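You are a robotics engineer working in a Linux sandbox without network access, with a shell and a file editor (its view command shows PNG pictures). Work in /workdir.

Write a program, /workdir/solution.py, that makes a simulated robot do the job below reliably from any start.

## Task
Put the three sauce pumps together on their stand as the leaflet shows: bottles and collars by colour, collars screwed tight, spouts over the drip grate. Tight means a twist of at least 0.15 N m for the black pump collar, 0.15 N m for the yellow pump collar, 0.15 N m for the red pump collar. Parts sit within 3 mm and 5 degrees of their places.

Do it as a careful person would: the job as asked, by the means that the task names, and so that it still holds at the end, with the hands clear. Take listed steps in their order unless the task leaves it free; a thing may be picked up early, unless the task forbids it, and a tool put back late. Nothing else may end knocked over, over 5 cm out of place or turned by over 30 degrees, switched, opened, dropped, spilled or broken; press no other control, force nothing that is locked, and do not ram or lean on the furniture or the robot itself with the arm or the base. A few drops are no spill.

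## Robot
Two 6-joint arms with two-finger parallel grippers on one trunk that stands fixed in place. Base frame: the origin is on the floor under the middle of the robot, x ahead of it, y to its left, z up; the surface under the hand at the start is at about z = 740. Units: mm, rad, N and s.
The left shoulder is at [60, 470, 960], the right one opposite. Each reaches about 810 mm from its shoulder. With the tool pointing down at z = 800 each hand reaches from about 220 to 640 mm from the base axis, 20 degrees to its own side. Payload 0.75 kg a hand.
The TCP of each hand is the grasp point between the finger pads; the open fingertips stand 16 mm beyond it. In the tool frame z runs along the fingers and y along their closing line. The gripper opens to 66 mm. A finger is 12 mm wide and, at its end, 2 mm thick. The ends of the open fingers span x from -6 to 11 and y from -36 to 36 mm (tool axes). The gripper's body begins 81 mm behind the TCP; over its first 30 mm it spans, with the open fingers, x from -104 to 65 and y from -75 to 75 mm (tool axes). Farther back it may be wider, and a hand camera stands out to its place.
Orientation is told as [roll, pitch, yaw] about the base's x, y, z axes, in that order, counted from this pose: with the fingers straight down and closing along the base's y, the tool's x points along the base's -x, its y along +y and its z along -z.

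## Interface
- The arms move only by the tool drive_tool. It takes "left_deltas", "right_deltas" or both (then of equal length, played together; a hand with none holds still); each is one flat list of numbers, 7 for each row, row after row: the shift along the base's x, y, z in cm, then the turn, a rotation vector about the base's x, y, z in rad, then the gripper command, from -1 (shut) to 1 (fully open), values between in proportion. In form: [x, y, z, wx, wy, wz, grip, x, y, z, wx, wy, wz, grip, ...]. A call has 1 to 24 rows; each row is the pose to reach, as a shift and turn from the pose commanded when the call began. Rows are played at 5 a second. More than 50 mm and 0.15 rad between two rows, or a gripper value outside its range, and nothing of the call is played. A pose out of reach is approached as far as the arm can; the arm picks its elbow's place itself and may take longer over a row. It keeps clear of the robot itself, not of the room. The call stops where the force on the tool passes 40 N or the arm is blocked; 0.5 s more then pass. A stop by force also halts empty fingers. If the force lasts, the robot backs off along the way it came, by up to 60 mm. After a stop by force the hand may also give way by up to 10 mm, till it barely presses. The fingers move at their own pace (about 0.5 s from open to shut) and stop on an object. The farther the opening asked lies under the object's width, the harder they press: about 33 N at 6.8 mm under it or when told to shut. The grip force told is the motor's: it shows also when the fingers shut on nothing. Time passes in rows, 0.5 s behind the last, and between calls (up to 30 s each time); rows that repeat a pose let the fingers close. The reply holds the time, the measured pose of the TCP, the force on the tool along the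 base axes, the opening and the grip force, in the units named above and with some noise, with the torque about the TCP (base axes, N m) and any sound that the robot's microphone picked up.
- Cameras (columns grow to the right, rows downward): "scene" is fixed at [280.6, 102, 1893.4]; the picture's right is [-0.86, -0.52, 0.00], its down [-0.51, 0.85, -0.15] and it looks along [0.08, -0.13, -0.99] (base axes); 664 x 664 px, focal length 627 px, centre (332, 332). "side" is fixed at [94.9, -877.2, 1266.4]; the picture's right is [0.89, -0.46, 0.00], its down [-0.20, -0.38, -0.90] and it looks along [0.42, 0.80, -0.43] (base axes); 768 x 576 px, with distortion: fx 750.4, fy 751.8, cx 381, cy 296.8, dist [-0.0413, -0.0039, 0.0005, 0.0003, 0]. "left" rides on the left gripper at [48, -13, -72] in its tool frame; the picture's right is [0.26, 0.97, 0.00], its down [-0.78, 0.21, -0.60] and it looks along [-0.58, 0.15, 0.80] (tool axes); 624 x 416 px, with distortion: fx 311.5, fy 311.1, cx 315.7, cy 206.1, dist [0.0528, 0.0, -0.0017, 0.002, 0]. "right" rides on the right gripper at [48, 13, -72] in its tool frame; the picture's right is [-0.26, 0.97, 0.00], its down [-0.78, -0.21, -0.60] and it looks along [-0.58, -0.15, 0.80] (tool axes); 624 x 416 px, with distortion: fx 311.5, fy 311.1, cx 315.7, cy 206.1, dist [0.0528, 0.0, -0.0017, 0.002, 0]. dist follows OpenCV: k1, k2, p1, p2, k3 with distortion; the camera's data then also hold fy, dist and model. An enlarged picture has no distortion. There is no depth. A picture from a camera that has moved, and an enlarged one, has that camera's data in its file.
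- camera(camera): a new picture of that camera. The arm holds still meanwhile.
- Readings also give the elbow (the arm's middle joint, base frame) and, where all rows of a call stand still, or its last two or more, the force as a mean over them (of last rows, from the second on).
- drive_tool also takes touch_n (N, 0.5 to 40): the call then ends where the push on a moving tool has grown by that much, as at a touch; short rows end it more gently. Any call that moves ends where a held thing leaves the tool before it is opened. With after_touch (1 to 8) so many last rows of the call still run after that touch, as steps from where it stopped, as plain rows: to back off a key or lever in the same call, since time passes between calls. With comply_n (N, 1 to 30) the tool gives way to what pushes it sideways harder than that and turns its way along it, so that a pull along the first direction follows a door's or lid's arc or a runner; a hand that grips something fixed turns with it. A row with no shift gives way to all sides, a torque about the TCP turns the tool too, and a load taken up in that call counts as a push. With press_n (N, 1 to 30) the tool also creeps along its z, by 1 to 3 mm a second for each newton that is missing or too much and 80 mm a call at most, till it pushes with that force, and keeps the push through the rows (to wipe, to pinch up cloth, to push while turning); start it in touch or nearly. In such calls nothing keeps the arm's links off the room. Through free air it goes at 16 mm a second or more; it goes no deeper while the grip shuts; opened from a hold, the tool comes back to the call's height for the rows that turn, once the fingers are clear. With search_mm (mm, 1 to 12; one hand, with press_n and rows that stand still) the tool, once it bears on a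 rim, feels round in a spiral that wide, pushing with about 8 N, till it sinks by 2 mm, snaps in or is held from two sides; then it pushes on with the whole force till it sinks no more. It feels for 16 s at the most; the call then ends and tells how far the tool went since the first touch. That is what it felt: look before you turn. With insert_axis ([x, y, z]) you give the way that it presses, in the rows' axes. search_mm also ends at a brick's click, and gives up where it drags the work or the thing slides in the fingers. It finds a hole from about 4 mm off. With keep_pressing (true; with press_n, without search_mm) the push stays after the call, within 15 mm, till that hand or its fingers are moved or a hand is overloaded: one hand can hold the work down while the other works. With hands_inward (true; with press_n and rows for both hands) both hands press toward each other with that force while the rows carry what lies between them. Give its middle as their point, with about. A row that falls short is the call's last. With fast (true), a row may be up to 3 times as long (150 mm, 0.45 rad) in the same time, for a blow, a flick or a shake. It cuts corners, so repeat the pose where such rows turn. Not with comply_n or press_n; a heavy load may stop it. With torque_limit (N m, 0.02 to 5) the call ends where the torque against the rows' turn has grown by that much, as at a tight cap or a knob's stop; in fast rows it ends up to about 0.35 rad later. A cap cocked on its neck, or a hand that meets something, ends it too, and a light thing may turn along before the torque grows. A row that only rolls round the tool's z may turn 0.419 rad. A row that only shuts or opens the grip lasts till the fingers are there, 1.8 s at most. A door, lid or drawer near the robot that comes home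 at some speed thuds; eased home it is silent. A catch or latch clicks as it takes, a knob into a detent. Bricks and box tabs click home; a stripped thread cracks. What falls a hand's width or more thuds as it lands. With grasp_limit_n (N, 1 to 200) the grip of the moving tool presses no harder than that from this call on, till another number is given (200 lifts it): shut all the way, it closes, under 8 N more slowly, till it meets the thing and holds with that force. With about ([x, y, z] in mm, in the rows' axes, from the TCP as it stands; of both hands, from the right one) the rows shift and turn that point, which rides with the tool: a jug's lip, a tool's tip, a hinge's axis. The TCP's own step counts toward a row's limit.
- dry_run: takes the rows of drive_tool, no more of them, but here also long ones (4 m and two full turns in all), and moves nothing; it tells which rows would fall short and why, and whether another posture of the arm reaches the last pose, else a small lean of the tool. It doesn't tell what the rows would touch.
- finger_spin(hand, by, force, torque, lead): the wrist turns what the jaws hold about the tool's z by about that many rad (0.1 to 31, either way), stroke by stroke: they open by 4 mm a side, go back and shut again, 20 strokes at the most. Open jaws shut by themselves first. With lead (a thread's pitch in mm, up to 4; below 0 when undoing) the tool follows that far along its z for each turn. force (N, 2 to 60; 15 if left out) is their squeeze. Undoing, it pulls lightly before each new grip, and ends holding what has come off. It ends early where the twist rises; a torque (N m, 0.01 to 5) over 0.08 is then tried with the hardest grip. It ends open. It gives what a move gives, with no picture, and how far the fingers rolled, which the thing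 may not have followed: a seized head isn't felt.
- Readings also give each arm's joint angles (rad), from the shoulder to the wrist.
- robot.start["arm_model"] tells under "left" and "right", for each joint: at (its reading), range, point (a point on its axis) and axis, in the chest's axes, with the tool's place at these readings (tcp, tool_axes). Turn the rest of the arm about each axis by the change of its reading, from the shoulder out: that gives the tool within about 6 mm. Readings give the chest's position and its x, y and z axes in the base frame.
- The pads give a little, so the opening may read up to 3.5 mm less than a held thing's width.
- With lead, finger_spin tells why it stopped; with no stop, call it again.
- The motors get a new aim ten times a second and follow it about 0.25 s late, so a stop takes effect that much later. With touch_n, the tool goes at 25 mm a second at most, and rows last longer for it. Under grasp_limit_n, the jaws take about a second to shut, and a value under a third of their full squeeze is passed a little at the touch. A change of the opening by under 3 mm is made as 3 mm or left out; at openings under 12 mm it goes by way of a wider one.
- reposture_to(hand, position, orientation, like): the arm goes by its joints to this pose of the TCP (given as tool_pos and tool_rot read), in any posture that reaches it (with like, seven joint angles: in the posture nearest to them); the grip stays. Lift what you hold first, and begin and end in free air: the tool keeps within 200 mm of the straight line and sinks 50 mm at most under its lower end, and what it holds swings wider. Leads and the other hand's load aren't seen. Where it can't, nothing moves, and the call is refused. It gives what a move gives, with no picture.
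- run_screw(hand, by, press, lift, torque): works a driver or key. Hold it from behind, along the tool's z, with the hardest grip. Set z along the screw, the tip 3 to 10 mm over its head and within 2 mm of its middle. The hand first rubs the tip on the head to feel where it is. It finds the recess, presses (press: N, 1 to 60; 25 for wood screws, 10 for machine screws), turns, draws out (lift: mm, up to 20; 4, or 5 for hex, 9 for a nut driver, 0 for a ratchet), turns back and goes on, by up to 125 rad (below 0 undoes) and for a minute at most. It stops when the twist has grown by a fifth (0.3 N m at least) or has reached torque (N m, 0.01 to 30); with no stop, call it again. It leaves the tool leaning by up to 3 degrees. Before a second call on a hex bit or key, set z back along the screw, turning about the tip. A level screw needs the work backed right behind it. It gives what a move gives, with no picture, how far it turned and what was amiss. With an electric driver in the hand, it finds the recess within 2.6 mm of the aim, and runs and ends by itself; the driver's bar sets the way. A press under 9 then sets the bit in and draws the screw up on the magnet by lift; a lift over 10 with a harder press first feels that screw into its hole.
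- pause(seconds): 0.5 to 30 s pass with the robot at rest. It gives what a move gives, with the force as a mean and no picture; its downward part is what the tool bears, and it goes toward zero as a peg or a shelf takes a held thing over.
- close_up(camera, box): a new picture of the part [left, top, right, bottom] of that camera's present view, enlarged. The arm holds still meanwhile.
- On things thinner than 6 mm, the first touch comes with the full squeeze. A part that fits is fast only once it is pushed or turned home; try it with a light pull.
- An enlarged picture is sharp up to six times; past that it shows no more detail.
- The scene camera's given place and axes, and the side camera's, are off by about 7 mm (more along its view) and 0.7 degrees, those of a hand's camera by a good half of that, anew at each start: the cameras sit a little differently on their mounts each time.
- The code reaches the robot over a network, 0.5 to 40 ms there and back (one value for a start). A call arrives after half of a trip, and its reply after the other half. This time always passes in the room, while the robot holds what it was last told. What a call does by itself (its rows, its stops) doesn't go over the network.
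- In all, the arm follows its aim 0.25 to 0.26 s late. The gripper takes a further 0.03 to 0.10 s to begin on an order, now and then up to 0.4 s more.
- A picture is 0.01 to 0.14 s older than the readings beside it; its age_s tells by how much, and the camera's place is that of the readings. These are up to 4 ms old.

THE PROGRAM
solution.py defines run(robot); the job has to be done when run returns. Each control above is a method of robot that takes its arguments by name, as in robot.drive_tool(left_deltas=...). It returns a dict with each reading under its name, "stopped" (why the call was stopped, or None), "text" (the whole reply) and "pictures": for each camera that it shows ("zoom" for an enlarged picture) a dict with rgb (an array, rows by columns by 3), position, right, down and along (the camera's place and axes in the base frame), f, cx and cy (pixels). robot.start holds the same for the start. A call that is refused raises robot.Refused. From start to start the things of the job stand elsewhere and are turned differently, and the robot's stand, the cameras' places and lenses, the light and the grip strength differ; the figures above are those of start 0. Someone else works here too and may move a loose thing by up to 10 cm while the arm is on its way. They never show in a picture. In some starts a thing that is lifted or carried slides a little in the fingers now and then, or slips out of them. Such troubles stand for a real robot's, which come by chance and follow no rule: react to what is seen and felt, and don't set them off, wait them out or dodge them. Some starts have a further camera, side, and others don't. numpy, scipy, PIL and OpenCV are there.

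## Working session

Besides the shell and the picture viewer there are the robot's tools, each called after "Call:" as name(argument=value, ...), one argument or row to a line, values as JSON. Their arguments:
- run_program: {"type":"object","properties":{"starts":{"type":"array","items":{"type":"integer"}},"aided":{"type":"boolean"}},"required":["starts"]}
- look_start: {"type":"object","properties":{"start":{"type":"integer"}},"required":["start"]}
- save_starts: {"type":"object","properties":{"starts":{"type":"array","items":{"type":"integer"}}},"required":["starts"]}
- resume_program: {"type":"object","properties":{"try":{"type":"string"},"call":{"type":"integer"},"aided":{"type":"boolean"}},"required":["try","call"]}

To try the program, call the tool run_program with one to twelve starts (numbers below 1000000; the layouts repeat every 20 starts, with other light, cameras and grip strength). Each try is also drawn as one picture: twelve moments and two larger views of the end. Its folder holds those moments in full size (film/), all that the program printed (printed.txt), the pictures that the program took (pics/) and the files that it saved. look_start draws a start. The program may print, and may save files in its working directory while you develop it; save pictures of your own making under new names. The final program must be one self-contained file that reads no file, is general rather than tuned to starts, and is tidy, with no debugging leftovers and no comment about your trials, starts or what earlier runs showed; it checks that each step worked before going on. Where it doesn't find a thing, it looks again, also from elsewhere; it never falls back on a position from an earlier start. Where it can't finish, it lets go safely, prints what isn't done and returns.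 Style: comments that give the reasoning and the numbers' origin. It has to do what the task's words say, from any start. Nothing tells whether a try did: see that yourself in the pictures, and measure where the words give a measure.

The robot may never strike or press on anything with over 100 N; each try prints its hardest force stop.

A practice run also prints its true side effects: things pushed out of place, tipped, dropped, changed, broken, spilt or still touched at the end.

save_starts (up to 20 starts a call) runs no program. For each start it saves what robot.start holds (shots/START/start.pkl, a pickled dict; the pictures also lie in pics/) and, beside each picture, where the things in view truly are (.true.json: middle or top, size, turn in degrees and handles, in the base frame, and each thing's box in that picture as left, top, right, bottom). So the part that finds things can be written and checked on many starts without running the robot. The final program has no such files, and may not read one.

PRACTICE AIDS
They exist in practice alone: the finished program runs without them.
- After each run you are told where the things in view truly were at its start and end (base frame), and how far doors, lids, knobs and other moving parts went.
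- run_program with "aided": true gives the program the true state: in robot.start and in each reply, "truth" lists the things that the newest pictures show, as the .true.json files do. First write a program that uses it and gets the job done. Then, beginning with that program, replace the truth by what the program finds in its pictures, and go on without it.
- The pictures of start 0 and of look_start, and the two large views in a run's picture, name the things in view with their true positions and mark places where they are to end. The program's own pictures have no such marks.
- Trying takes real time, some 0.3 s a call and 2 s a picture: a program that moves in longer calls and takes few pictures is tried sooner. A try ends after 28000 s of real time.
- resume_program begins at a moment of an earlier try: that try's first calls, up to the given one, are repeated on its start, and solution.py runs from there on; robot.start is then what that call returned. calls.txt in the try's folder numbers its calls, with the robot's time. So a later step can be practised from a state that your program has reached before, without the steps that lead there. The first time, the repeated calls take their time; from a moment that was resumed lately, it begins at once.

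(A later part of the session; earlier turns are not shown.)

```bash
cd /workdir; cat src/j_job.py
```

```text
# ---------------------------------------------------------------------------
# Screwing the collars, turning the spouts, and the job as a whole
# ---------------------------------------------------------------------------

ROLL = np.eye(6)[5]
TIGHT = 0.3  # N m as read: the 0.15 asked for, and as much again for the wrist's friction and the noise
STEPS = [(GUTTER, None), (GRATE, None), *itertools.product((BOTTLE, BARREL, SPRING, COLLAR, HEAD), POCKETS)]


def plumb(arm, point, roll, lean=0.0):
    """The posture that has the fingertips about a point, from straight above or pointed outward by so much."""
    R = rotation(np.cross(unit((point - arm.base) * [1, 1, 0]), Z) * lean) @ DOWN
    return np.r_[posture(arm.base, pose(point - R[:, 2] * TIP[2], R))[:5], roll]


class Job(Fitter):
    def nearer_arm(self, point, opening):
        """The arm to turn something there; the other one makes room."""
        arm = min(self.arms.values(), key=lambda arm: norm((point - arm.base_at_stand)[:2]))
        arm.base, arm.opening = arm.base_at_stand, opening
        self.planner.park(self.planner.other(arm))
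        return arm

    # -- the collars ---------------------------------------------------------

    def stroke(self, arm):
        """Roll the wrist through its range, following the thread down. It tells whether the collar
        came tight. Fingers that slip for long walk off the collar, so once the twist rises it goes
        by single rows; wrist, pads and bottle take up one such row with about 0.4 N m."""
        width, rising = arm.width, False
        while arm.q[5] < 2.3:
            step = 0.13 * (ROLL + np.linalg.solve(jacobian(arm.q), np.r_[Z * -PITCH / (2 * np.pi), 0, 0, 0]))
            if rising:
                arm.drive([arm.motors + arm.lag + 0.1 * ROLL] * 3)
            else:
                with contextlib.suppress(Trouble):
                    arm.drive(list(arm.motors + arm.lag + np.arange(1, 11)[:, None] * step), torque_limit=0.15)
            twist = arm.reply[arm.hand + "_torque"][2]
            note("   turn", rising, round(arm.q[5], 2), twist, arm.lag[5:], arm.width, bool(arm.reply["stopped"]))
            if arm.width < width - 2:
                raise Trouble("the fingers slipped off the collar")
            if twist > TIGHT:
                return True
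            rising = bool(arm.reply["stopped"]) or twist > 0.16
        return False

    def screw(self, collar):
        """Screw a collar down that lies on its neck, looking at it before each stroke. One that lies
        cocked is levelled by fingers that close softly along its lean; then it drops onto the thread."""
        seat, hosts = self.world.seat(COLLAR, collar.pump), self.hosts(COLLAR, collar.pump)
        neck, tight, levellings = seat[:3, 3], False, 0
        arm = self.nearer_arm(neck, 54)
        self.planner.travel(arm, plumb(arm, neck + Z * (THREAD + 27), -2.6))
        for _ in range(10):
            pictures = self.pictures_of(collar, [(arm, None)], hosts, neck, neck, 55)
            T, score = self.locate(collar, pictures, *[(guess, [1.2, 1.2, 3], 3.3) for guess in (collar.T, shifted(seat, Z * THREAD))])
            note("check", "collar", round(score, 2), gap(seat, T) * [1, 1, 1, 57, 57, 57])
            if score < 0.25:
                if not collar.turned:
                    collar.lose()
                raise Trouble(f"the {collar.name} is not on its neck")
            collar.T, height, cocked = T, T[2, 3] - neck[2], angle(T[:3, 2], Z) > 0.13
            # A look from above tells the height to a few mm only; the turns that it took count too.
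            if tight and height < (5.5 if collar.turned > 9 else 2.5):
                collar.T, collar.done = seat, True
                return
            levellings += cocked
            if levellings > 2 and not collar.turned:
                collar.loose_at(T)
                raise Trouble(f"the {collar.name} lies cocked on its neck")
            roll = -2.6 + cocked * ((heading(arm.tool[:3, 1]) - heading(T[:3, 2]) + arm.q[5] + 2.6) % np.pi)
            arm.roll(roll)
            arm.close_in(forward(arm.base, plumb(arm, neck + Z * (np.clip(height, 0, THREAD + 3) + 7), roll)), stride=3)
            arm.grip(0, grasp_limit_n=3 if cocked else 17)
            tight = not cocked and 34 < arm.width < 38.2 and self.stroke(arm)
            collar.turned += (arm.q[5] - roll) * (arm.q[5] > roll + 0.1)
            arm.grip(54, grasp_limit_n=200)
            arm.rise(20)
            arm.make_sure()
        raise Trouble(f"the {collar.name} does not screw down")

    # -- the heads -----------------------------------------------------------

    def spout_turn(self, head):
        """The turn that brings a spout over the grate: the short way, unless another head is in that.
        The scene camera finds the cap first, and then the spout on its round about it."""
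        seat = self.world.seat(HEAD, head.pump)
        self.planner.park(*self.arms.values())
        picture = self.scene.picture(apply(seat, Z * 53), 85)
        T = fit(CAP, seat, [picture], freedom([3, 3, 0.1], 0.001))
        T = max((T @ pose(R=rz(a)) for a in np.arange(0, 2 * np.pi, 0.01)), key=lambda each: picture.agreement(SPOUT, each, [(CAP, T)]))
        T = polish(HEAD.shape, T, [picture], freedom([1, 1, 0.1], [0.03, 0.03, 0.02]))
        score, short = picture.agreement(SPOUT, T, [(CAP, T)]), wrap(heading(seat[:3, 0]) - heading(T[:3, 0]))
        note("check", "head", "spout", round(score, 2), round(np.degrees(short), 1))
        show("spout", [picture], [(HEAD.shape, T)])
        if score < 0.25:
            head.lose()
            raise Trouble(f"there is no head on the {head.pump} pump")
        head.T = seat @ pose(R=rz(-short))
        heads = [(part.shape, part.T) for part in self.world.parts if part.fitted and part.kind is HEAD and part is not head]
        free = all(clearance([(head.shape, seat @ pose(R=rz(-a)))], heads, 3) >= 3 for a in np.linspace(0, short, 25)[:-2])
        return short if free or abs(short) < 0.5 else short - np.sign(short) * 2 * np.pi

    def aim_spout(self, head):
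        """The head turns freely, so a light grip on its cap does, and the hand may lean a little where
        the arm would else be stretched."""
        seat, hosts = self.world.seat(HEAD, head.pump), self.hosts(HEAD, head.pump)
        cap = apply(seat, Z * 48)
        for _ in range(6):
            by = np.clip(self.spout_turn(head), -2.5, 2.5)
            if abs(by) < rad(1.8):
                head.done = True
                return
            arm = self.nearer_arm(cap, 50)
            lean = np.clip((norm((cap - arm.base)[:2]) - 550) / 200, 0, 0.13)
            roll = by / 2 + wrap(heading(forward(0, plumb(arm, cap, 0, lean))[:3, 1]) - heading(head.T[:3, 0]) - by / 2, np.pi)
            self.planner.travel(arm, plumb(arm, cap + Z * 22, roll, lean))
            T, score = self.locate(head, self.pictures_of(head, [(arm, None)], hosts, seat[:3, 3], cap, 70), (head.T, [1.2, 1.2, 3], 1.5))
            high = (T - seat)[2, 3] * (score > 0.25)
            arm.close_in(forward(arm.base, plumb(arm, cap + Z * high, roll, lean)), stride=3)
            arm.grip(0, grasp_limit_n=6)
            note("  cap", round(score, 2), round(high, 1), arm.width, round(lean, 2))
            if 23 < arm.width < 28:
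                arm.roll(arm.q[5] - by)
                head.T = turn_about(cap, rz(by)) @ head.T
            arm.grip(50, grasp_limit_n=200)
            arm.rise(25)
        raise Trouble(f"the spout of the {head.pump} pump does not stay over the grate")

    # -- the whole -----------------------------------------------------------

    def open_steps(self):
        parts = [(kind, pump, self.world and self.world.fitted(kind, pump)) for kind, pump in STEPS]
        return [(kind, pump) for kind, pump, part in parts if not (part and part.done)]

    def advance(self, kind, pump):
        """Do what comes next for this place."""
        part, holder = self.world.fitted(kind, pump), next((arm for arm in self.arms.values() if arm.load), None)
        if holder and holder.load.kind is kind and not part:
            self.insert(holder, pump)
        elif holder:
            self.put_aside(holder)
        elif not part:
            if STEPS.index((kind, pump)) <= 2:  # the first bottle ends all drawing
                self.place_stand(final=kind is BOTTLE)
            self.fetch(kind, pump)
        elif kind is COLLAR:
            self.screw(part)
        else:
            self.aim_spout(part)

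    def fit_part(self, kind, pump):
        for _ in range(10):
            if (kind, pump) not in self.open_steps():
                return
            self.advance(*self.open_steps()[0])
        raise Trouble(f"the {kind.name} cannot be brought to its place")

    def free_hands(self, keep):
        """After a mishap: let go of what is fixed or gone, and set a part down unless it is to be kept."""
        for arm in self.arms.values():
            arm.read(self.robot.pause(seconds=0.5))
            if arm.load and arm.width <= EMPTY:
                arm.load.T = arm.carried
                arm.load.lose()
                arm.load = None
            if arm.load and arm.load.kind is STAND:
                self.let_go(arm)
            elif arm.load:
                self.lift(arm)
                if not keep:
                    self.put_aside(arm)
            elif arm.opening < 5:
                arm.grip(min(arm.width + 14, OPEN), grasp_limit_n=200)
                self.draw_back(arm)

    def persist(self, action, *arguments):
        """Try an action again after each mishap. What is held is first kept, then kept while stock
        is taken, and the third time set down to be taken anew."""
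        for attempt in range(16):
            try:
                if self.world:
                    self.planner.mishaps = attempt
                if self.world and attempt:
                    self.free_hands(keep=attempt % 3)
                    if attempt % 3 != 1 or not any(arm.load for arm in self.arms.values()):
                        self.survey()
                return action(*arguments)
            except Exception as error:
                print(f"{action.__name__}: {error}")
                note("TROUBLE", action.__name__, error)
        raise Trouble("it went wrong time after time")

    def review(self):
        """A head may have been turned while its neighbour was fitted."""
        for pump in POCKETS:
            head = self.world.fitted(HEAD, pump)
            if head and abs(self.spout_turn(head)) > rad(2.5):
                head.done = False

    def do(self):
        for action in self.prepare, self.take_stock:
            self.persist(action)
            checkpoint(self, action.__name__)
        for _ in range(3):
            for kind, pump in self.open_steps():
                self.planner.detours = 0
                self.persist(self.fit_part, kind, pump)
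                checkpoint(self, f"{kind.name}-{pump}")
            self.persist(self.review)
            if not self.open_steps():
                return

    def leave(self):
        for attempt in range(3):
                self.free_hands(keep=False)
                return self.planner.park(*self.arms.values())


def run(robot):
    job = Job(robot)
    try:
        job.do()
    except Trouble as trouble:
        print(f"Giving up: {trouble}.")
    job.leave()
    left = [kind.name + f" ({pump} pump)" * bool(pump) for kind, pump in job.open_steps()]
    print("Not done: " + ", ".join(left) if left else "The three pumps are together on their stand.")
```

```bash
cd /workdir; cat src/i_fitting.py
```

```text
# ---------------------------------------------------------------------------
# Fitting the parts. The clearances are about half a millimetre, so the held
# part and its opening are seen together by both hands' cameras, from two sides.
# ---------------------------------------------------------------------------

# How wide (radius, mm) the floor of a barrel shows through a spring in it: 3.2 to 3.7, against 5 and more without.
CORE = 2.8, 4.4


def seated(kind, T, seat):
    """Whether a pose is the seat, as far as pictures tell. Whatever rests on a rim instead stands
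    higher by its mouth, 4 mm or more. A collar need only lie on its neck, to be screwed down."""
    foot = kind.shape.corners[kind.shape.corners[:, 2] < 3]
    rise = (apply(T, foot) - apply(seat, foot))[:, 2].max()
    aside = norm((apply(T, Z * kind.mouth) - apply(seat, Z * kind.mouth))[:2])
    note("  seated", round(rise, 1), round(aside, 1))
    return aside < 4.5 and -5 < rise < {GUTTER: 2.9, GRATE: 2.9, BARREL: 5, COLLAR: THREAD + 11, HEAD: 7}.get(kind, 4)


def slid(kind, T, pictures):
    """How far along its length a long part lies from where its sides fit. Another place must be clearly better."""
    return max(range(-100, 101), key=lambda mm: np.mean([picture.agreement(kind.token, T @ pose(X * mm)) for picture in pictures])
               + 0.2 * (abs(mm) <= 2))


class Fitter(Handler):
    def hosts(self, kind, pump):
        """What a part goes into; the first is the easier to see."""
        world = self.world
        below = {GUTTER: [], GRATE: [GUTTER], BOTTLE: [], BARREL: [BOTTLE], SPRING: [BOTTLE, BARREL],
                 COLLAR: [BOTTLE], HEAD: [BOTTLE, COLLAR]}[kind]
        return [world.stand] * (BOTTLE not in below) + [world.fitted(k, pump) for k in below]

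    def targets(self, kind, pump):
        """The highest poses in which the part may be let go."""
        poses = shifted(self.world.seat(kind, pump) @ kind.turns(free=kind is HEAD), Z * (kind.mouth - kind.entry))
        if kind is HEAD:
            heads = [(part.shape, part.T) for part in self.world.parts if part.fitted and part.kind is HEAD]
            poses = poses[[clearance([(kind.shape, shifted(T, Z * -10))], heads, 8) >= 8 for T in poses]]
        return poses

    def pictures_of(self, part, lookers, hosts, mouth, point, half):
        """Registered pictures by these arms, each given with the posture to look from (None: as it stands)."""
        pictures = {}
        for looker, q in sorted(lookers, key=lambda view: view[1] is not None and norm(view[0].q - view[1])):
            with contextlib.suppress(NoWay):
                if q is not None and np.abs(looker.q - q).max() > 0.1:
                    self.planner.travel(looker, q)
                if picture := self.registered(looker, hosts, mouth, point, half):
                    pictures[picture] = looker
        if not pictures:
            raise Trouble(f"the {hosts[0].name} is not where it was")
        for picture, looker in pictures.items():
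            # The gutter's shape is solid, and would hide the grate that lies in it.
            picture.blockers += self.in_the_way(looker, part, *hosts[1:] * (part.kind is GRATE))
        return list(pictures)

    def locate(self, part, pictures, *tries):
        """The part's pose, and how well it fits the picture that shows it best. A try is a guess, and the
        shift and swing (mm) that it is sought within; they are made in turn, till one fits well."""
        kind, fits = part.kind, []
        for guess, shift, swing in tries:
            spread = looseness(kind, guess, shift, swing)
            T = untwisted(kind, fit(kind.landmark, guess, pictures, spread), guess)
            if kind is GUTTER and len(pictures) > 1 and abs(mm := slid(kind, T, pictures)) > 2:
                T = fit(kind.landmark, T @ pose(X * mm), pictures, spread / 2)
            scores = np.array([[picture.agreement(shape, T) for picture in pictures] for shape in (kind.landmark, kind.token)])
            fits.append((T, scores.max(1).min()))
            note("  locate", part.name, scores.ravel(), gap(guess, T) * [1, 1, 1, 57, 57, 57])
            if fits[-1][1] > 0.38:
                break
        show("locate", pictures, [(kind.landmark, max(fits, key=lambda f: f[1])[0])])
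        return max(fits, key=lambda f: f[1])

    def sight(self, arm, lookers, hosts, seat, slack):
        """Find how the held part stands to the opening that it goes into. If it is not where
        it should be, it may have slid in the fingers, and is sought farther."""
        part = arm.load
        mouth, middle = seat[:3, 3] + Z * part.kind.mouth, apply(arm.carried, part.shape.middle)
        half = max(norm(middle - mouth) / 2 + part.shape.radius * 0.8 + 10, 45) * (1.5 if part.kind in (BOTTLE, *LONG) else 1)
        pictures = self.pictures_of(part, lookers, hosts, mouth, (mouth + middle) / 2, half)
        T, score = self.locate(part, pictures, *[(arm.carried, mm, min(mm, part.shape.radius * tilt))
                                                 for mm, tilt in ((slack, 0.12), (4, 0.15), (7, 0.3))])
        if score < 0.25:
            raise Trouble(f"the {part.name} is not in the fingers as it was")
        arm.grasp = inverse(T) @ arm.tool
        note("sight", part.name, "to seat", gap(T, seat) * [1, 1, 1, 57, 57, 57])

    def lookers_for(self, arm, hosts, mouth, marks, distance):
        """Two views of these points, as near to a right angle as can be. The holding hand's own is
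        one, if it shows the hosts; under a hand that lies level it does not."""
        observer = self.planner.other(arm)
        lookers, eye = [(arm, None)] * bool(self.registered(arm, hosts, mouth, mouth, 70)), (arm.tool @ arm.mount)[:3, 3]
        for _ in range(2 - len(lookers)):
            q, cost = self.planner.viewpoint(observer, marks, distance, 1.1, unit((mouth - eye) * [1, 1, 0]))
            note("observer", cost)
            if q is not None:
                lookers.append((observer, q))
                eye = (forward(observer.base, q) @ observer.mount)[:3, 3]
        return lookers

    def insert(self, arm, pump):
        world, planner, part = self.world, self.planner, arm.load
        kind, hosts = part.kind, self.hosts(part.kind, pump)
        for each in self.arms.values():
            each.base = each.base_at_stand
        targets = self.targets(kind, pump)
        turns = np.array([angle(T[:3, 0], world.stand.T[:3, 0]) for T in targets])
        target = planner.best_target(arm, targets, kind.entry + 20, 0.2 * turns * (kind is HEAD))
        if target is None:
            raise Trouble(f"the {part.name} cannot be put in as it is held")
        if target[2, 2] < 0:  # a spring's ends are alike, so the lower one is called its foot
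            flip = pose(2 * part.shape.middle, rx(np.pi))
            target, arm.grasp = target @ flip, flip @ arm.grasp
        seat = shifted(target, Z * (kind.entry - kind.mouth))
        over = shifted(seat, Z * kind.mouth)
        planner.travel(arm, posture(arm.base, shifted(over, Z * 20) @ arm.grasp))
        foot = part.shape.corners[part.shape.corners[:, 2] < 3][::3]
        marks = np.vstack([apply(shifted(over, Z * up), foot) for up in (2, 10)])
        lookers = self.lookers_for(arm, hosts, over[:3, 3], marks, 170 + part.shape.radius / 2)
        checkpoint(self, "above", arm=arm.hand, pump=pump, seat=seat, lookers=[(a.hand, q) for a, q in lookers], foot=foot)
        self.put_in(arm, lookers, pump, seat, foot)

    def put_in(self, arm, lookers, pump, seat, foot):
        """Look, close in and go down; a part that lands on the rim is lifted, and it starts over."""
        world, planner, part = self.world, self.planner, arm.load
        kind, hosts = part.kind, self.hosts(part.kind, pump)
        over = shifted(seat, Z * kind.mouth)

        def lower(goal, **options):
            return arm.close_in(goal @ arm.grasp, apply(inverse(arm.grasp), foot.mean(0)), **options)

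        def sunk():
            self.sight(arm, lookers, hosts, seat, 1.5)
            note("  depth", round(kind.mouth - (apply(arm.carried, foot) - apply(seat, foot))[:, 2].mean(), 1))
            return kind.mouth - (apply(arm.carried, foot) - apply(seat, foot))[:, 2].mean()

        for attempt in range(8):
            self.sight(arm, lookers, hosts, seat, 3 if attempt == 0 else 2)
            miss = gap(arm.carried, shifted(over, Z * 21))
            if norm(miss[:3]) > 5 or norm(miss[3:]) > 0.08:
                arm.straight(shifted(over, Z * 21) @ arm.grasp, pace=0.4)
            lower(shifted(over, Z * (16 if kind in LONG else 12)), stride=4)
            self.sight(arm, lookers, hosts, seat, 1.2)
            if kind in LONG:
                self.hook_in(arm, seat)
                break
            # It is let go as low as the fingers can come.
            height = next((h for h in np.arange((THREAD - 1.5) * (kind is COLLAR), kind.mouth - kind.entry) if planner.hand_fits(
                arm, shifted(seat, Z * h) @ arm.grasp, min(arm.width + 8, OPEN), world.shapes(part))), kind.mouth - kind.entry)
            goal = shifted(seat, Z * height)
            TRACE.clear()
            left = lower(goal, stride=5 if kind is BARREL else 2, touch=kind.mouth - height + 2)
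            note("  down", round(left, 1), [(*(t[:3] + Z * (height - kind.mouth)).round(1).tolist(), round(float(t[-1]))) for t in TRACE])
            if kind is COLLAR:
                # On the neck's rim it has 6.5 mm left to go, on the thread 1.5. It is rubbed along the row of
                # bottles: a barrel pushed to the back of its play would let the head lean by 6 degrees, not 4.
                for turn in 0, np.pi, 0.4, np.pi - 0.4, -0.4, np.pi + 0.4:
                    if left > 4.6:
                        self.rub(arm, rz(turn) @ world.stand.T[:3, 0])
                        left = lower(goal, stride=1.5, touch=10)
                        note("  rub", round(left, 1), arm.pressing)
                if left <= 4.6:
                    break
            depth = sunk()
            for turn in (0, 0.5, -0.5) * (kind is not COLLAR):
                if depth < kind.entry - 1.7:
                    miss = (apply(seat, foot) - apply(arm.carried, foot)).mean(0) * [1, 1, 0]
                    if norm(miss) > 6:
                        break
                    # Once it is past the rim it only rubs on the walls, and is pushed harder.
                    if kind is BOTTLE or depth < 3:
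                        self.rub(arm, rz(turn) @ unit(miss), norm(miss))
                    left = lower(goal, stride=2, touch=(kind.mouth + 5) * (depth < 3))
                    note("  rub", round(left, 1), miss)
                    depth = sunk()
            if depth > kind.entry - 1.7:
                break
            arm.lift(22 + max(depth, 0))
        else:
            raise Trouble(f"the {part.name} does not go in")
        checkpoint(self, "in", arm=arm.hand, pump=pump, seat=seat, lookers=[(a.hand, q) for a, q in lookers], foot=foot)
        self.let_go(arm, sweep=kind in LONG)
        self.check(part, lookers, pump, seat)

    def rub(self, arm, way, miss=0.0):
        """Slide a part that has landed on a rim, miss short of its opening, over it with a push of about 6 N. A
        bottle goes round twice and is turned to and fro. Other parts go there and back by more, because
        the top of the bottle under them gives by 4 mm before they slide."""
        arm.relax()
        if arm.load.kind is BOTTLE:
            phases = np.linspace(0, 4 * np.pi, 19)
            shifts = [way * miss + 2.2 * rz(phase) @ way for phase in phases]
            arm.wiggle(np.array([*shifts, way * miss, way * miss]) - 3 * Z, np.r_[0.04 * np.sin(1.5 * phases), 0, 0])
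        else:
            arm.wiggle(np.outer(np.array([0, 2.5, 5, 7.5, 7.5, 5, 2.5, 0, -2, -4, -6, -6, -3, 0, 0]) + miss, way) - 3 * Z)

    def hook_in(self, arm, seat):
        """A long part's place is seen well across it but poorly along it. So the end that the
        camera sees goes in first, 4 mm short, and is slid against the end of the opening. A light
        grip lets the part swivel when that end lands, so that it does not bend the wrist aside."""
        kind = arm.load.kind
        ahead = -seat[:3, 0] * np.sign(seat[:3, 0] @ arm.tool[:3, 0])
        tilted = shifted(turn_about(seat[:3, 3], rotation(np.cross(Z, ahead) * (kind.mouth + 1.5) / kind.shape.half[0])) @ seat, -4 * ahead)
        arm.close_in(shifted(tilted, Z * (2 * kind.mouth + 3)) @ arm.grasp, stride=1.5)
        note("  hook", gap(arm.carried, tilted) * [1, 1, 1, 57, 57, 57])
        arm.grip(0, grasp_limit_n=5)
        arm.close_in(shifted(tilted, Z * kind.mouth) @ arm.grasp, stride=2, touch=kind.mouth)
        left = arm.close_in(shifted(tilted, Z * kind.mouth + 9 * ahead) @ arm.grasp, way=ahead, stride=2, touch=3)
        if left < 0.7 and arm.pressing @ ahead < 2.5:  # it has met no end, so it rides on a rim and has gone too far
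            note("  overshot")
            arm.close_in(shifted(tilted, Z * kind.mouth + 5 * ahead) @ arm.grasp, way=-ahead, stride=2)
        note("  slid", gap(arm.carried, seat) * [1, 1, 1, 57, 57, 57], arm.width)

    def check(self, part, lookers, pump, seat):
        """Look whether a part that has been let go is in its seat, or still up where it was."""
        kind, top = part.kind, apply(seat, part.shape.middle) + Z * part.shape.half[2] * 0.6
        pictures = self.pictures_of(part, lookers, self.hosts(kind, pump), top, top, max(part.shape.radius + 10, 45))
        guesses = [shifted(seat, Z * THREAD * (kind is COLLAR))] * (kind is not SPRING) + [part.T]
        T, score = self.locate(part, pictures, *[(guess, [1.5, 1.5, 4], min(3, part.shape.radius * 0.13)) for guess in guesses])
        note("check", part.name, round(score, 2), gap(seat, T) * [1, 1, 1, 57, 57, 57])
        # A spring that is down shows from above only.
        if kind is SPRING and (T[2, 3] < seat[2, 3] + 15 or min(picture.agreement(kind.token, T) for picture in pictures) < 0.25):
            T, score = seat, float(CORE[0] < self.floor_shown(pump) < CORE[1])
        if score < 0.25:
            part.lose()
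            raise Trouble(f"the {part.name} has not stayed where it was put")
        part.loose_at(T)
        if not self.accept(part, pump, seat):
            if kind is GRATE and self.planner.mishaps % 3 == 2:  # then it may be the gutter that is not down
                gutter = self.world.fitted(GUTTER)
                gutter.loose_at(gutter.T)
            raise Trouble(f"the {part.name} is not down in its place")

    def accept(self, part, pump, seat):
        """Book a part as fitted, if it is in its seat."""
        if seated(part.kind, part.T, seat):
            part.fitted, part.pump, part.done = True, pump, part.kind not in (COLLAR, HEAD)
            if part.done:
                part.T = min(seat @ part.kind.turns(), key=lambda T: norm(gap(T, part.T)[3:]))
        return part.fitted

    def floor_shown(self, pump):
        """Look straight down a barrel's bore, whose floor is darker than all else there, and tell
        the radius of the largest disc of that floor that shows."""
        hosts = self.hosts(SPRING, pump)
        mouth = self.world.seat(SPRING, pump)[:3, 3] + Z * SPRING.mouth
        for arm in sorted(self.arms.values(), key=lambda arm: norm(mouth - arm.base)):
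            self.planner.park(self.planner.other(arm))
            if (q := self.planner.viewpoint(arm, mouth + ring(3, 6)[::4], 130, 0, steep=True)[0]) is not None:
                break
        else:
            raise Trouble(f"no hand can look into the barrel of the {pump} pump")
        self.planner.travel(arm, q)
        picture = self.registered(arm, hosts, mouth, mouth, 45) or arm.picture(mouth, 45)
        grey, cells = picture.soft.mean(2) + 5, np.arange(-9, 9, 0.2)
        floor = mouth + block(cells, cells, [-SPRING.mouth]).reshape(len(cells), -1, 3)
        through = norm(picture.on_plane(picture.pixels(floor), mouth) - mouth, axis=-1) < 7
        level = cv2.medianBlur(picture.at(grey, floor), 5)
        # The floor has a tenth to a fifth of the flange's brightness, and the walls at least half as much again.
        dark = level < min(1.45 * np.percentile(level[through], 10), 0.4 * np.median(picture.at(grey, mouth + ring(0, 10))))
        radius = 0.2 * cv2.distanceTransform(np.pad(np.uint8(through & dark), 1), cv2.DIST_L2, 5).max()
        note("  floor", pump, round(angle(picture.eye - mouth, Z), 2), round(radius, 1))
        show("bore", [picture], [(FLANGE, hosts[-1].T)])
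        return radius

    def spring_astray(self, springs, pump):
        """After a mishap a spring may have got into a barrel unseen, or lie on it. It is the one
        that is missing, or that was put next to there, or that the scene camera is least sure of."""
        seat, shown = self.world.seat(SPRING, pump), self.floor_shown(pump)
        if shown < CORE[1]:
            spring = min(springs, key=lambda part: 0 if part.T is None else min(norm((part.T - seat)[:2, 3]) / 100, 0.4 + part.score))
            top = shifted(seat, Z * SPRING.mouth)
            if shown > CORE[0]:
                spring.loose_at(seat)
                self.accept(spring, pump, seat)
            elif spring.T is None or norm(spring.middle - top[:3, 3]) > 20:
                spring.loose_at(top)
                spring.guesses += [top @ pose(6 * Z, rz(a) @ ry(np.pi / 2)) @ pose(-spring.shape.middle) for a in np.arange(0, 3, 0.5)]

    def fetch(self, kind, pump):
        """Take the handiest part for this place; one that no hand can bring there as it lies is laid down otherwise."""
        world, planner = self.world, self.planner
        parts = [part for part in world.parts if part.kind is kind and not part.fitted and part.colour in (None, pump)]
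        if kind is SPRING and planner.mishaps:
            self.spring_astray(parts, pump)
            if world.fitted(kind, pump):
                return
        seat, lost = world.seat(kind, pump), [part for part in parts if part.T is None]
        if lost == parts:
            self.look_around(parts[0])
        parts = [part for part in parts if part.T is not None]
        # One that has stuck on its way in is in the way of any other.
        parts = [part for part in parts if norm((part.T - seat)[:2, 3]) < 20] or parts
        targets, lift = self.targets(kind, pump), kind.entry + 20
        # Where none can be brought as it lies, they get their turns, the nearest first.
        parts.sort(key=lambda part: min(norm(part.middle - arm.base) for arm in self.arms.values()))
        parts = list(np.roll(parts, -planner.mishaps))
        plans = [planner.direct(part, targets, lift) for part in parts]
        note("plans", [p and (p.arm.hand, round(float(p.cost), 2)) for p in plans])
        part, plan = min(zip(parts, plans), key=lambda pair: pair[1].cost if pair[1] else np.inf)
        pictures = self.look_at(part, [plan.arm] if plan else self.arms.values())
        # A long part with one end up looks nearly right, so it does not get a second verdict at once.
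        if norm((part.T - seat)[:2, 3]) < 20 and (kind not in LONG or planner.mishaps > 3) and self.accept(part, pump, seat):
            return
        if plan := planner.direct(part, targets, lift):
            self.take(plan, pictures)
            self.lift(plan.arm)
        else:
            self.regrasp(part, targets, lift, pictures=pictures)
```

```bash
cd /workdir; cat src/b_shapes.py src/b_things.py
```

```text
# ---------------------------------------------------------------------------
# Shapes: unions of convex solids, with the rims of holes drawn on as marks.
# One description serves for fitting to pictures and for keeping clear.
# ---------------------------------------------------------------------------

def ring(z, radius, half=(0, 0), at=(0, 0)):
    """A circle at the height z; with half sizes, a rectangle with corners of that radius."""
    turn = np.linspace(0, np.pi / 2, 5 if any(half) else 9)
    quarter = np.column_stack([np.cos(turn), np.sin(turn)]) * radius + np.maximum(np.subtract(half, radius), 0)
    flat = np.vstack([quarter, quarter[::-1] * [-1, 1], -quarter, quarter[::-1] * [1, -1]]) + at
    return np.column_stack([flat, np.full(len(flat), float(z))])


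def lathe(*profile):
    """The points of a round solid, from pairs of height and radius."""
    return np.vstack([ring(z, radius) for z, radius in profile])


def slab(low, high, half, corner, at=(0, 0)):
    return np.vstack([ring(z, corner, half, at) for z in (low, high)])


def block(xs, ys, zs):
    return np.array(list(itertools.product(xs, ys, zs)), float)


def rod(a, b, radius):
    along = np.subtract(b, a)
    return apply(pose(a, frame(along, X)), lathe((0, radius), (norm(along), radius)))


class Shape:
    def __init__(self, solids, marks=(), blur=0.15, ribbed=False, sides=1.0):
        """blur is how far (mm) highlights and rounded edges move the outline in a picture.
        A ribbed shape stands for a coil, which has no clean outline and is known by its stripes.
        sides is how much the edges along x count beside the others."""
        self.blur, self.ribbed = blur, ribbed
        self.hulls = [ConvexHull(points) for points in solids]
        self.corners = np.vstack([hull.points[hull.vertices] for hull in self.hulls])
        self.middle, self.half = (self.corners.min(0) + self.corners.max(0)) / 2, np.ptp(self.corners, axis=0) / 2
        self.radius = norm(self.corners - self.middle, axis=1).max()
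        self.levers = np.array([norm(np.cross(self.corners - self.middle, axis), axis=1).max() for axis in np.eye(3)])
        planes = [np.unique(np.round(hull.equations, 5), axis=0) for hull in self.hulls]
        self.planes, self.firsts = np.vstack(planes), np.cumsum([0] + [len(p) for p in planes[:-1]])
        # An edge is its two ends and the normals of its two faces. Marks get opposite normals,
        # which makes them count from every side.
        edges = [[a, b, Z, -Z] for loop in marks for a, b in zip(loop, np.roll(loop, -1, 0))]
        for hull in self.hulls:
            normals = hull.equations[:, :3]
            for (i, k), j in np.ndenumerate(hull.neighbors):
                if i < j and normals[i] @ normals[j] < 0.9999:
                    edges.append([*hull.points[np.delete(hull.simplices[i], k)], normals[i], normals[j]])
        self.edges = np.array(edges)
        self.sharp = (self.edges[:, 2] * self.edges[:, 3]).sum(1) < np.cos(rad(50))
        spans = self.edges[:, 1] - self.edges[:, 0]
        weights = np.where(np.abs(unit(spans)[:, 0]) > 0.98, sides, 1.0)
        self.weights = weights / np.average(weights, weights=norm(spans, axis=1))

    def skin(self):
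        """Points on the surface, 2.5 mm apart (farther on large things)."""
        step = max(2.5, self.radius / 28)
        triangles = np.vstack([hull.points[hull.simplices] for hull in self.hulls])
        area = norm(np.cross(triangles[:, 1] - triangles[:, 0], triangles[:, 2] - triangles[:, 0]), axis=1) / 2
        chance = np.random.default_rng(0)
        count = int(6 * area.sum() / step**2)
        points = np.einsum("nk,nkd->nd", chance.dirichlet([1, 1, 1], count),
                           triangles[chance.choice(len(area), count, p=area / area.sum())])
        rims = self.edges[self.sharp]
        points = np.vstack([self.corners, *np.linspace(rims[:, 0], rims[:, 1], 60), points])
        return points[np.unique(np.floor(points / step), axis=0, return_index=True)[1]]

    def core(self):
        """A few points well inside."""
        chance = np.random.default_rng(0)
        points = self.middle + self.half * chance.uniform(-1, 1, (4000, 3))
        depth = self.distance(points)
        return points[depth < 0.3 * depth.min()][:24]

    def distance(self, points):
        """How far these points lie outside (negative: inside); too small off the corners."""
        heights = points @ self.planes[:, :3].T + self.planes[:, 3]
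        return np.maximum.reduceat(heights, self.firsts, axis=-1).min(-1)

    def hides(self, eye, points, grown=-0.3):
        """Whether the solids, grown by so much, stand between the eye and each point."""
        rate = (points - eye) @ self.planes[:, :3].T
        at = (grown - self.planes[:, :3] @ eye - self.planes[:, 3]) / np.where(rate == 0, 1e-9, rate)
        enter = np.maximum.reduceat(np.where(rate < 0, at, 0), self.firsts, axis=1)
        leave = np.minimum.reduceat(np.where(rate < 0, 1, at), self.firsts, axis=1)
        return (enter < np.minimum(leave, 1)).any(1)

    def showing(self, eye):
        """The running length, as seen from there, of the edges that face the eye or bound the shape."""
        a, b, first, second = self.edges.transpose(1, 0, 2)
        sight = unit(eye - a)
        facing = (first * sight).sum(1) > 0, (second * sight).sum(1) > 0
        return np.cumsum(self.weights * norm(np.cross(b - a, sight), axis=1) * ((facing[0] != facing[1]) | (self.sharp & facing[0])))

    def outline(self, eye, count):
        """Points and directions of the edges that show from there, evenly spread as seen."""
        a, b, ends = self.edges[:, 0], self.edges[:, 1], self.showing(eye)
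        at = (np.arange(count) + 0.5) * ends[-1] / count
        which = np.searchsorted(ends, at)
        starts = np.r_[0, ends][which]
        along = (b - a)[which]
        points = a[which] + along * ((at - starts) / (ends[which] - starts))[:, None]
        seen = ~self.hides(eye, points)
        return points[seen], unit(along[seen])


def lowest(shape, T):
    return (T[..., 2, None, :3] * shape.corners).sum(-1).min(-1) + T[..., 2, 3]


def clearance(moving, obstacles, enough=10.0, floor=TABLE):
    """The least gap between two lists of shapes with poses, or to the table; at most enough."""
    least, radii = enough, np.array([other.radius for other, _ in obstacles])
    middles = np.reshape([place[:3, :3] @ other.middle + place[:3, 3] for other, place in obstacles], (-1, 3))
    for shape, T in moving:
        least = min(least, (shape.corners @ T[2, :3]).min() + T[2, 3] - floor)
        back = inverse(T)
        beyond = norm(np.maximum(np.abs(apply(back, middles) - shape.middle) - shape.half, 0), axis=1) - radii
        for other, place in itertools.compress(obstacles, beyond < max(least, 0)):
            into = back @ place
            pairs = (shape, other, into), (other, shape, inverse(into))
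            if all(np.all(np.abs(apply(M, b.middle) - a.middle) < a.half + np.abs(M[:3, :3]) @ b.half + least) for a, b, M in pairs):
                for a, b, M in pairs:
                    points = apply(M, b.skin)
                    points = points[np.all(np.abs(points - a.middle) < a.half + max(least, 0), axis=1)]
                    least = min(least, a.distance(points).min(initial=least))
    return least


# The hand in its tool frame, as measured in pictures of it: a finger, which tapers to its tip,
# and the slide's housing with the camera, the block opposite that, and the wrist.
TIP = np.array([2.0, 0.0, 16.0])
_tip, _root = block((-5, 9), (0, 2.5), [16]), block((-24, 31), (7, 31), [-62])
_edges = [np.vstack([_tip + (_root - _tip) * share for share in (0, 0.12, 0.3, 0.55, 1)]) * [1, s, 1] for s in (1, -1)]
FINGERS = [Shape([points]) for points in _edges]
PALM = Shape([block((-35, 37), (-76, 76), (-112, -62)), block((36, 68), (-28, 28), (-110, -74)),
              block((-112, -35), (-33, 33), (-140, -82)), block((-45, 45), (-40, 40), (-235, -112))])
ARM_TUBE = Shape([block((-30, FOREARM + 30), (-38, 38), (-35, 35))])
TRUNK = Shape([block((-300, 180), (-610, 610), (780, 845))])  # the platform that carries the arms, with 12 mm to spare


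def fingers(T, opening):
    return [(finger, shifted(T, T[:3, 1] * s * opening / 2)) for finger, s in zip(FINGERS, (1, -1))]


def gripper(T, opening):
    return [*fingers(T, opening), (PALM, T)]


def may_fit(tools, openings, obstacles, least):
    """A quick sieve for many tool poses: whether points on the hand's edges keep that gap."""
    if len(tools) > 3000:  # in portions, to save memory
        return np.concatenate([may_fit(tools[k:k + 3000], openings[k:k + 3000], obstacles, least) for k in range(0, len(tools), 3000)])
    sides = np.repeat([Y / 2, -Y / 2, 0 * Y], [*map(len, _edges), len(PALM.corners)], 0)
    points = (np.vstack([*_edges, PALM.corners]) + openings[:, None, None] * sides) @ tools[:, :3, :3].transpose(0, 2, 1) + tools[:, None, :3, 3]
    good = points[..., 2].min(1) >= TABLE + least
    for shape, T in obstacles:
        near = np.flatnonzero(good & (norm(tools[:, :3, 3] - apply(T, shape.middle), axis=1) < shape.radius + 190))
        local = apply(inverse(T), points[near])
        rows, columns = np.nonzero(np.all(np.abs(local - shape.middle) < shape.half + least, -1))
        good[near[rows[shape.distance(local[rows, columns]) < least]]] = False
    return good


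# ---------------------------------------------------------------------------
# The things of the job, with the sizes measured in enlarged pictures of them.
# Each has its origin under its middle, and z up as it stands when fitted.
# ---------------------------------------------------------------------------

ROUND = [rz(a) @ Y for a in np.arange(36) * np.pi / 18]  # closing lines across something round


class Kind:
    """symmetry is how often the shape repeats in a turn about z (0: it is round).
    A rest is a direction of the thing that may point up as it lies about; odd rests are rarer.
    The first rests, flat in number, are those on the bare table.
    A grip is a point, the closing lines through it, the width there, how far the fingertips
    go beyond the point, and a cost. Odd grips only serve to lay a thing down better.
    seat is the height of the fitted thing over the table, mouth how far above that it meets
    the opening that it goes into, and entry how deep it must be in before it is let go.
    The landmark is the part of the shape whose edges are trusted in a close look, the token a
    part that the thing it goes into cannot be mistaken for, and the body what fingers meet."""

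    def __init__(self, name, shape, symmetry, rests, odd_rests=(), grips=(), odd_grips=(), flat=1, seat=0.0, mouth=0.0, entry=0.0,
                 landmark=None, token=None, body=None):
        self.name, self.shape, self.symmetry, self.rests, self.odd_rests = name, shape, symmetry, rests, odd_rests
        self.landmark, self.token, self.body = landmark or shape, token or shape, body or shape
        self.grips, self.odd_grips = grips, odd_grips
        self.flat, self.seat, self.mouth, self.entry = flat, seat, mouth, entry

    @functools.cache
    def grasps(self, odd=False):
        """The tool's poses in the thing's frame, pointed in steps of 10 degrees about each closing
        line, and for each of them the width and the cost. Those are left out in which the
        hand would meet another part of the thing first."""
        poses, numbers, own = [], [], [(self.body, np.eye(4))]
        for point, lines, width, depth, cost in [*self.grips, *self.odd_grips * odd]:
            for a in np.arange(36) * np.pi / 18:
                for y in lines:
                    R = frame(y, Z if abs(y[2]) < 0.9 else Y)[:, [1, 2, 0]] @ ry(a)
                    T = pose(point + R @ (Z * depth - TIP), R)
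                    if self.symmetry or lines is not ROUND or y is lines[0]:  # else it is the same all round
                        free = clearance(gripper(T, width + 1), own, 0, -np.inf) >= 0
                    if free:
                        poses.append(T)
                        numbers.append((width, cost))
        return np.array(poses), *np.transpose(numbers)

    def turns(self, free=False):
        """The turns about z that leave it as it is; if free, any."""
        count = 18 if free or not self.symmetry else self.symmetry
        turns = np.array([pose(R=rz(2 * np.pi * k / count)) for k in range(count)])
        if self.shape.ribbed:  # a spring may also go in end for end
            return np.vstack([turns, turns @ pose(2 * self.shape.middle, rx(np.pi))])
        return turns


def by_rim(radius, z, thickness, depth, cost):
    """Grips all round a disc, with the fingers on its two faces."""
    return [(line * radius + Z * z, [Z, -Z], thickness, depth, cost) for line in ROUND[::2]]


def leaning(*degrees):
    return [ry(rad(d)) @ Z for d in degrees]


POCKETS = {"black": (-85, 28.5), "yellow": (0, 28.5), "red": (85, 28.5)}  # as on the leaflet and the labels
PLATE, BLOCK_TOP, GUTTER_Y, NECK_TOP = 6.0, 34.0, -43.5, 108.0
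PITCH, THREAD = 3.0, 6.0  # a collar laid on its neck goes down 6 mm in two turns

# The plate and the gutter's frame are bright metal, whose highlights shift their edges.
_block = slab(PLATE, BLOCK_TOP, (128, 37), 5, (0, 28.5))
_pockets = [ring(BLOCK_TOP, 4.7, (28, 28), at) for at in POCKETS.values()]
_frame = [block((-114.5, 114.5), (GUTTER_Y + 19 * s, GUTTER_Y + 21.5 * s), (PLATE, 10)) for s in (1, -1)]
_frame += [block((112 * s, 114.5 * s), (GUTTER_Y - 19, GUTTER_Y + 19), (PLATE, 10)) for s in (1, -1)]
_walls = [block((-128, 128), ys, (PLATE, BLOCK_TOP)) for ys in ((-8.5, 0.5), (56.5, 65.5))]
_walls += [block(xs, (0, 57), (PLATE, BLOCK_TOP)) for xs in ((-128, -113), (-57, -28), (28, 57), (113, 128))]
_plate = block((-130, 130), (-67, 67), (0, PLATE))
STAND = Kind("stand", Shape([_plate, _block, *_frame], _pockets), 1, [Z],
             grips=[((x, y, z), [X, -X], 29, 4, (z - 24) / 10 + abs(y - 28.5) / 50)
                    for x in (-42.5, 42.5) for y in (17, 28.5, 40) for z in (24, 28)],
             landmark=Shape([_block], _pockets), body=Shape([_plate, *_walls, *_frame]))

# The gutter's long edges fit anywhere along its length; only its ends tell where it is.
_gutter = functools.partial(Shape, [np.vstack([ring(0, 2, (110.1, 17.1)), slab(1, 16, (111, 18), 3), ring(17, 2, (110.1, 17.1))])],
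                            [ring(17, 1.5, (108.4, 15.4))], blur=0.4)
GUTTER = Kind("gutter", _gutter(), 2, [Z], [Y],
              [((0, 0, 13), [Y, -Y], 36, 3.5, 0)],
              [((x, 0, z), lines, width, 2.5, 0.5 + abs(x) / 50) for x in (-35, 0, 35)
               for z, lines, width in ((13, [Y, -Y], 36), (4, [Y, -Y], 36), (8.5, [Z, -Z], 17))],
              seat=PLATE, mouth=4, entry=3.5, landmark=_gutter(sides=0.3), token=_gutter(sides=0))

_knob, _holes = slab(3, 21, (12, 4), 1.2), [ring(3, 6, at=(28 * k, 0)) for k in (-3, -2, -1, 1, 2, 3)]
GRATE = Kind("grate", Shape([slab(0, 3, (107, 14), 3), _knob], _holes), 2, [Z], [(0, 0.87, -0.5), (0, 0.42, 0.9)],
             [((0, 0, 13), [Y, -Y], 10, 5, 0)], [((0, 0, 14), [X, -X], 24, 3, 0.5)],
             seat=PLATE + 12, mouth=5, entry=3, token=Shape([_knob], _holes))

BOTTLE = Kind("bottle", Shape(
    [np.vstack([ring(0, 6.5, (25, 25)), slab(2.5, 81.5, (27.5, 27.5), 8), ring(84.5, 8, (22, 22))]),
     lathe((82, 14.5), (102, 14.5))], [ring(102, 10.75)]), 4, [Z, X],
    [rz(a) @ up for up in leaning(10) for a in np.arange(8) * np.pi / 4] + leaning(84, 96),
    [((0, 0, 68), [X, Y, -X, -Y], 55, 6, 0), ((0, 0, 94), ROUND, 29, 5, 0.6)],
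    [((0, 0, z), [X, Y, -X, -Y], 55, 4, 0.5) for z in (30, 50, 74)], flat=2, seat=PLATE, mouth=28, entry=12)

_flange, _bore = lathe((90, 13.5), (93, 13.5)), [ring(93, 6.65)]
FLANGE = Shape([_flange], _bore)
BARREL = Kind("barrel", Shape([lathe((0, 4), (50, 4)), lathe((50, 4), (56, 10), (90, 10)), _flange], _bore),
              0, leaning(86, 0, 55, 120), leaning(25, 40, 70, 103, 135, 150, 180),
              [((0, 0, z), ROUND, 20, 4.5, (76 - z) / 30) for z in (66, 71, 76)] + [((0, 0, 91.5), ROUND, 27, 7, 0.5)],
              [((0, 0, z), ROUND, 8, 2, 0.5 + (42 - z) / 40) for z in (15, 30, 42)] + [((0, 0, z), ROUND, 20, 1.5, 0.5) for z in (61, 72)]
              + by_rim(12.5, 91.5, 3, 1.3, 2),
              seat=NECK_TOP - 90, mouth=90, entry=55)

SPRING = Kind("spring", Shape([lathe((0, 4.5), (0.5, 5.5), (1.5, 6), (20.5, 6), (21.5, 5.5), (22, 4.5))], ribbed=True), 0, [Z, X],
              leaning(45), [((0, 0, z), ROUND, 12, depth, cost) for z in (5.5, 16.5) for depth, cost in ((3.5, 0), (1, 0.4))],
              [((0, 0, 11), [Z, -Z], 22, 2, 0.5), ((0, 0, 11), ROUND, 12, 1, 0.3)], flat=2, seat=NECK_TOP + 3 - 33, mouth=33, entry=5,
              landmark=Shape([lathe((0, 5.4), (0.6, 6), (21.4, 6), (22, 5.4))], [ring(0, 4.7), ring(22, 4.7)], blur=0.3))

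COLLAR = Kind("collar", Shape([lathe((0, 18.6), (17, 18.6)), lathe((17, 9.7), (24, 9.7))],
                              [ring(24, 6.5), ring(0, 15)]), 0, [Z], [X, -Z, *leaning(15)],
              [((0, 0, 10), ROUND, 37.2, 5, 0)], [((0, 0, 21), ROUND, 19.4, 2, 0.5)], seat=NECK_TOP + 3 - 14, mouth=14, entry=7)

# The spout points along -y, as it does on the stand.
_stem, _cap = lathe((0, 4.8), (1.2, 6), (45.3, 6)), lathe((45.3, 11.8), (46.5, 13), (58.8, 13), (60, 11.8))
_spout = [rod((0, -10, 52.3), (0, -62, 52.3), 3.4), rod((0, -62, 52.3), (0, -69.4, 43.4), 3.4)]
CAP, SPOUT = Shape([_cap], blur=0.25), Shape(_spout, blur=0.25)
HEAD = Kind("head", Shape([_stem, _cap, *_spout], blur=0.25), 1, [(1, 0.15, 0.15), (-1, 0.15, 0.15), Z],
            [d for d in itertools.product((-1, 0, 1), repeat=3) if any(d)],
            [((0, 0, 53), [rz(rad(a)) @ x for a in (0, -15, 15, -30, 30) for x in (X, -X)], 26, 5, 0)]
            + [((0, 0, z), ROUND, 12, 3.5, 0.3 + (34 - z) / 30) for z in (22, 26, 30, 34)]
            + [((0, y, 52.3), [rx(np.pi / 2) @ line for line in ROUND], 6.8, 3, 0.9) for y in (-28, -42)],
            by_rim(10, 52.6, 14.7, 2.5, 0.7),
            flat=2, seat=SPRING.seat + 22, mouth=21, entry=6)

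LONG = GUTTER, GRATE

BOARD = Kind("board", Shape([slab(0, 8, (160, 135), 14.5)]), 2, [Z])

_rails = ((90, 15, 38, 4.3), (20, 15, 30, 6.4), (-109, 12.5, 12, 6.4))  # x, half width, top, holes' radius
RACK = Kind("rack", Shape(
    [slab(0, 8, (160, 135), 14.5)] + [block((x - w, x + w), (-115, 115), (8, top)) for x, w, top, _ in _rails],
    [ring(top, r, at=(x, y)) for x, _, top, r in _rails for y in (-85, 0, 85)]), 1, [Z])

# An A3 sheet that leans back at 60 degrees on a prop; the origin is the middle of its foot.
LEAFLET = Kind("leaflet", Shape([np.vstack([block((0, 220), (-220, 220), [0]), block([149], (-220, 220), [257])])]), 1, [Z])
```

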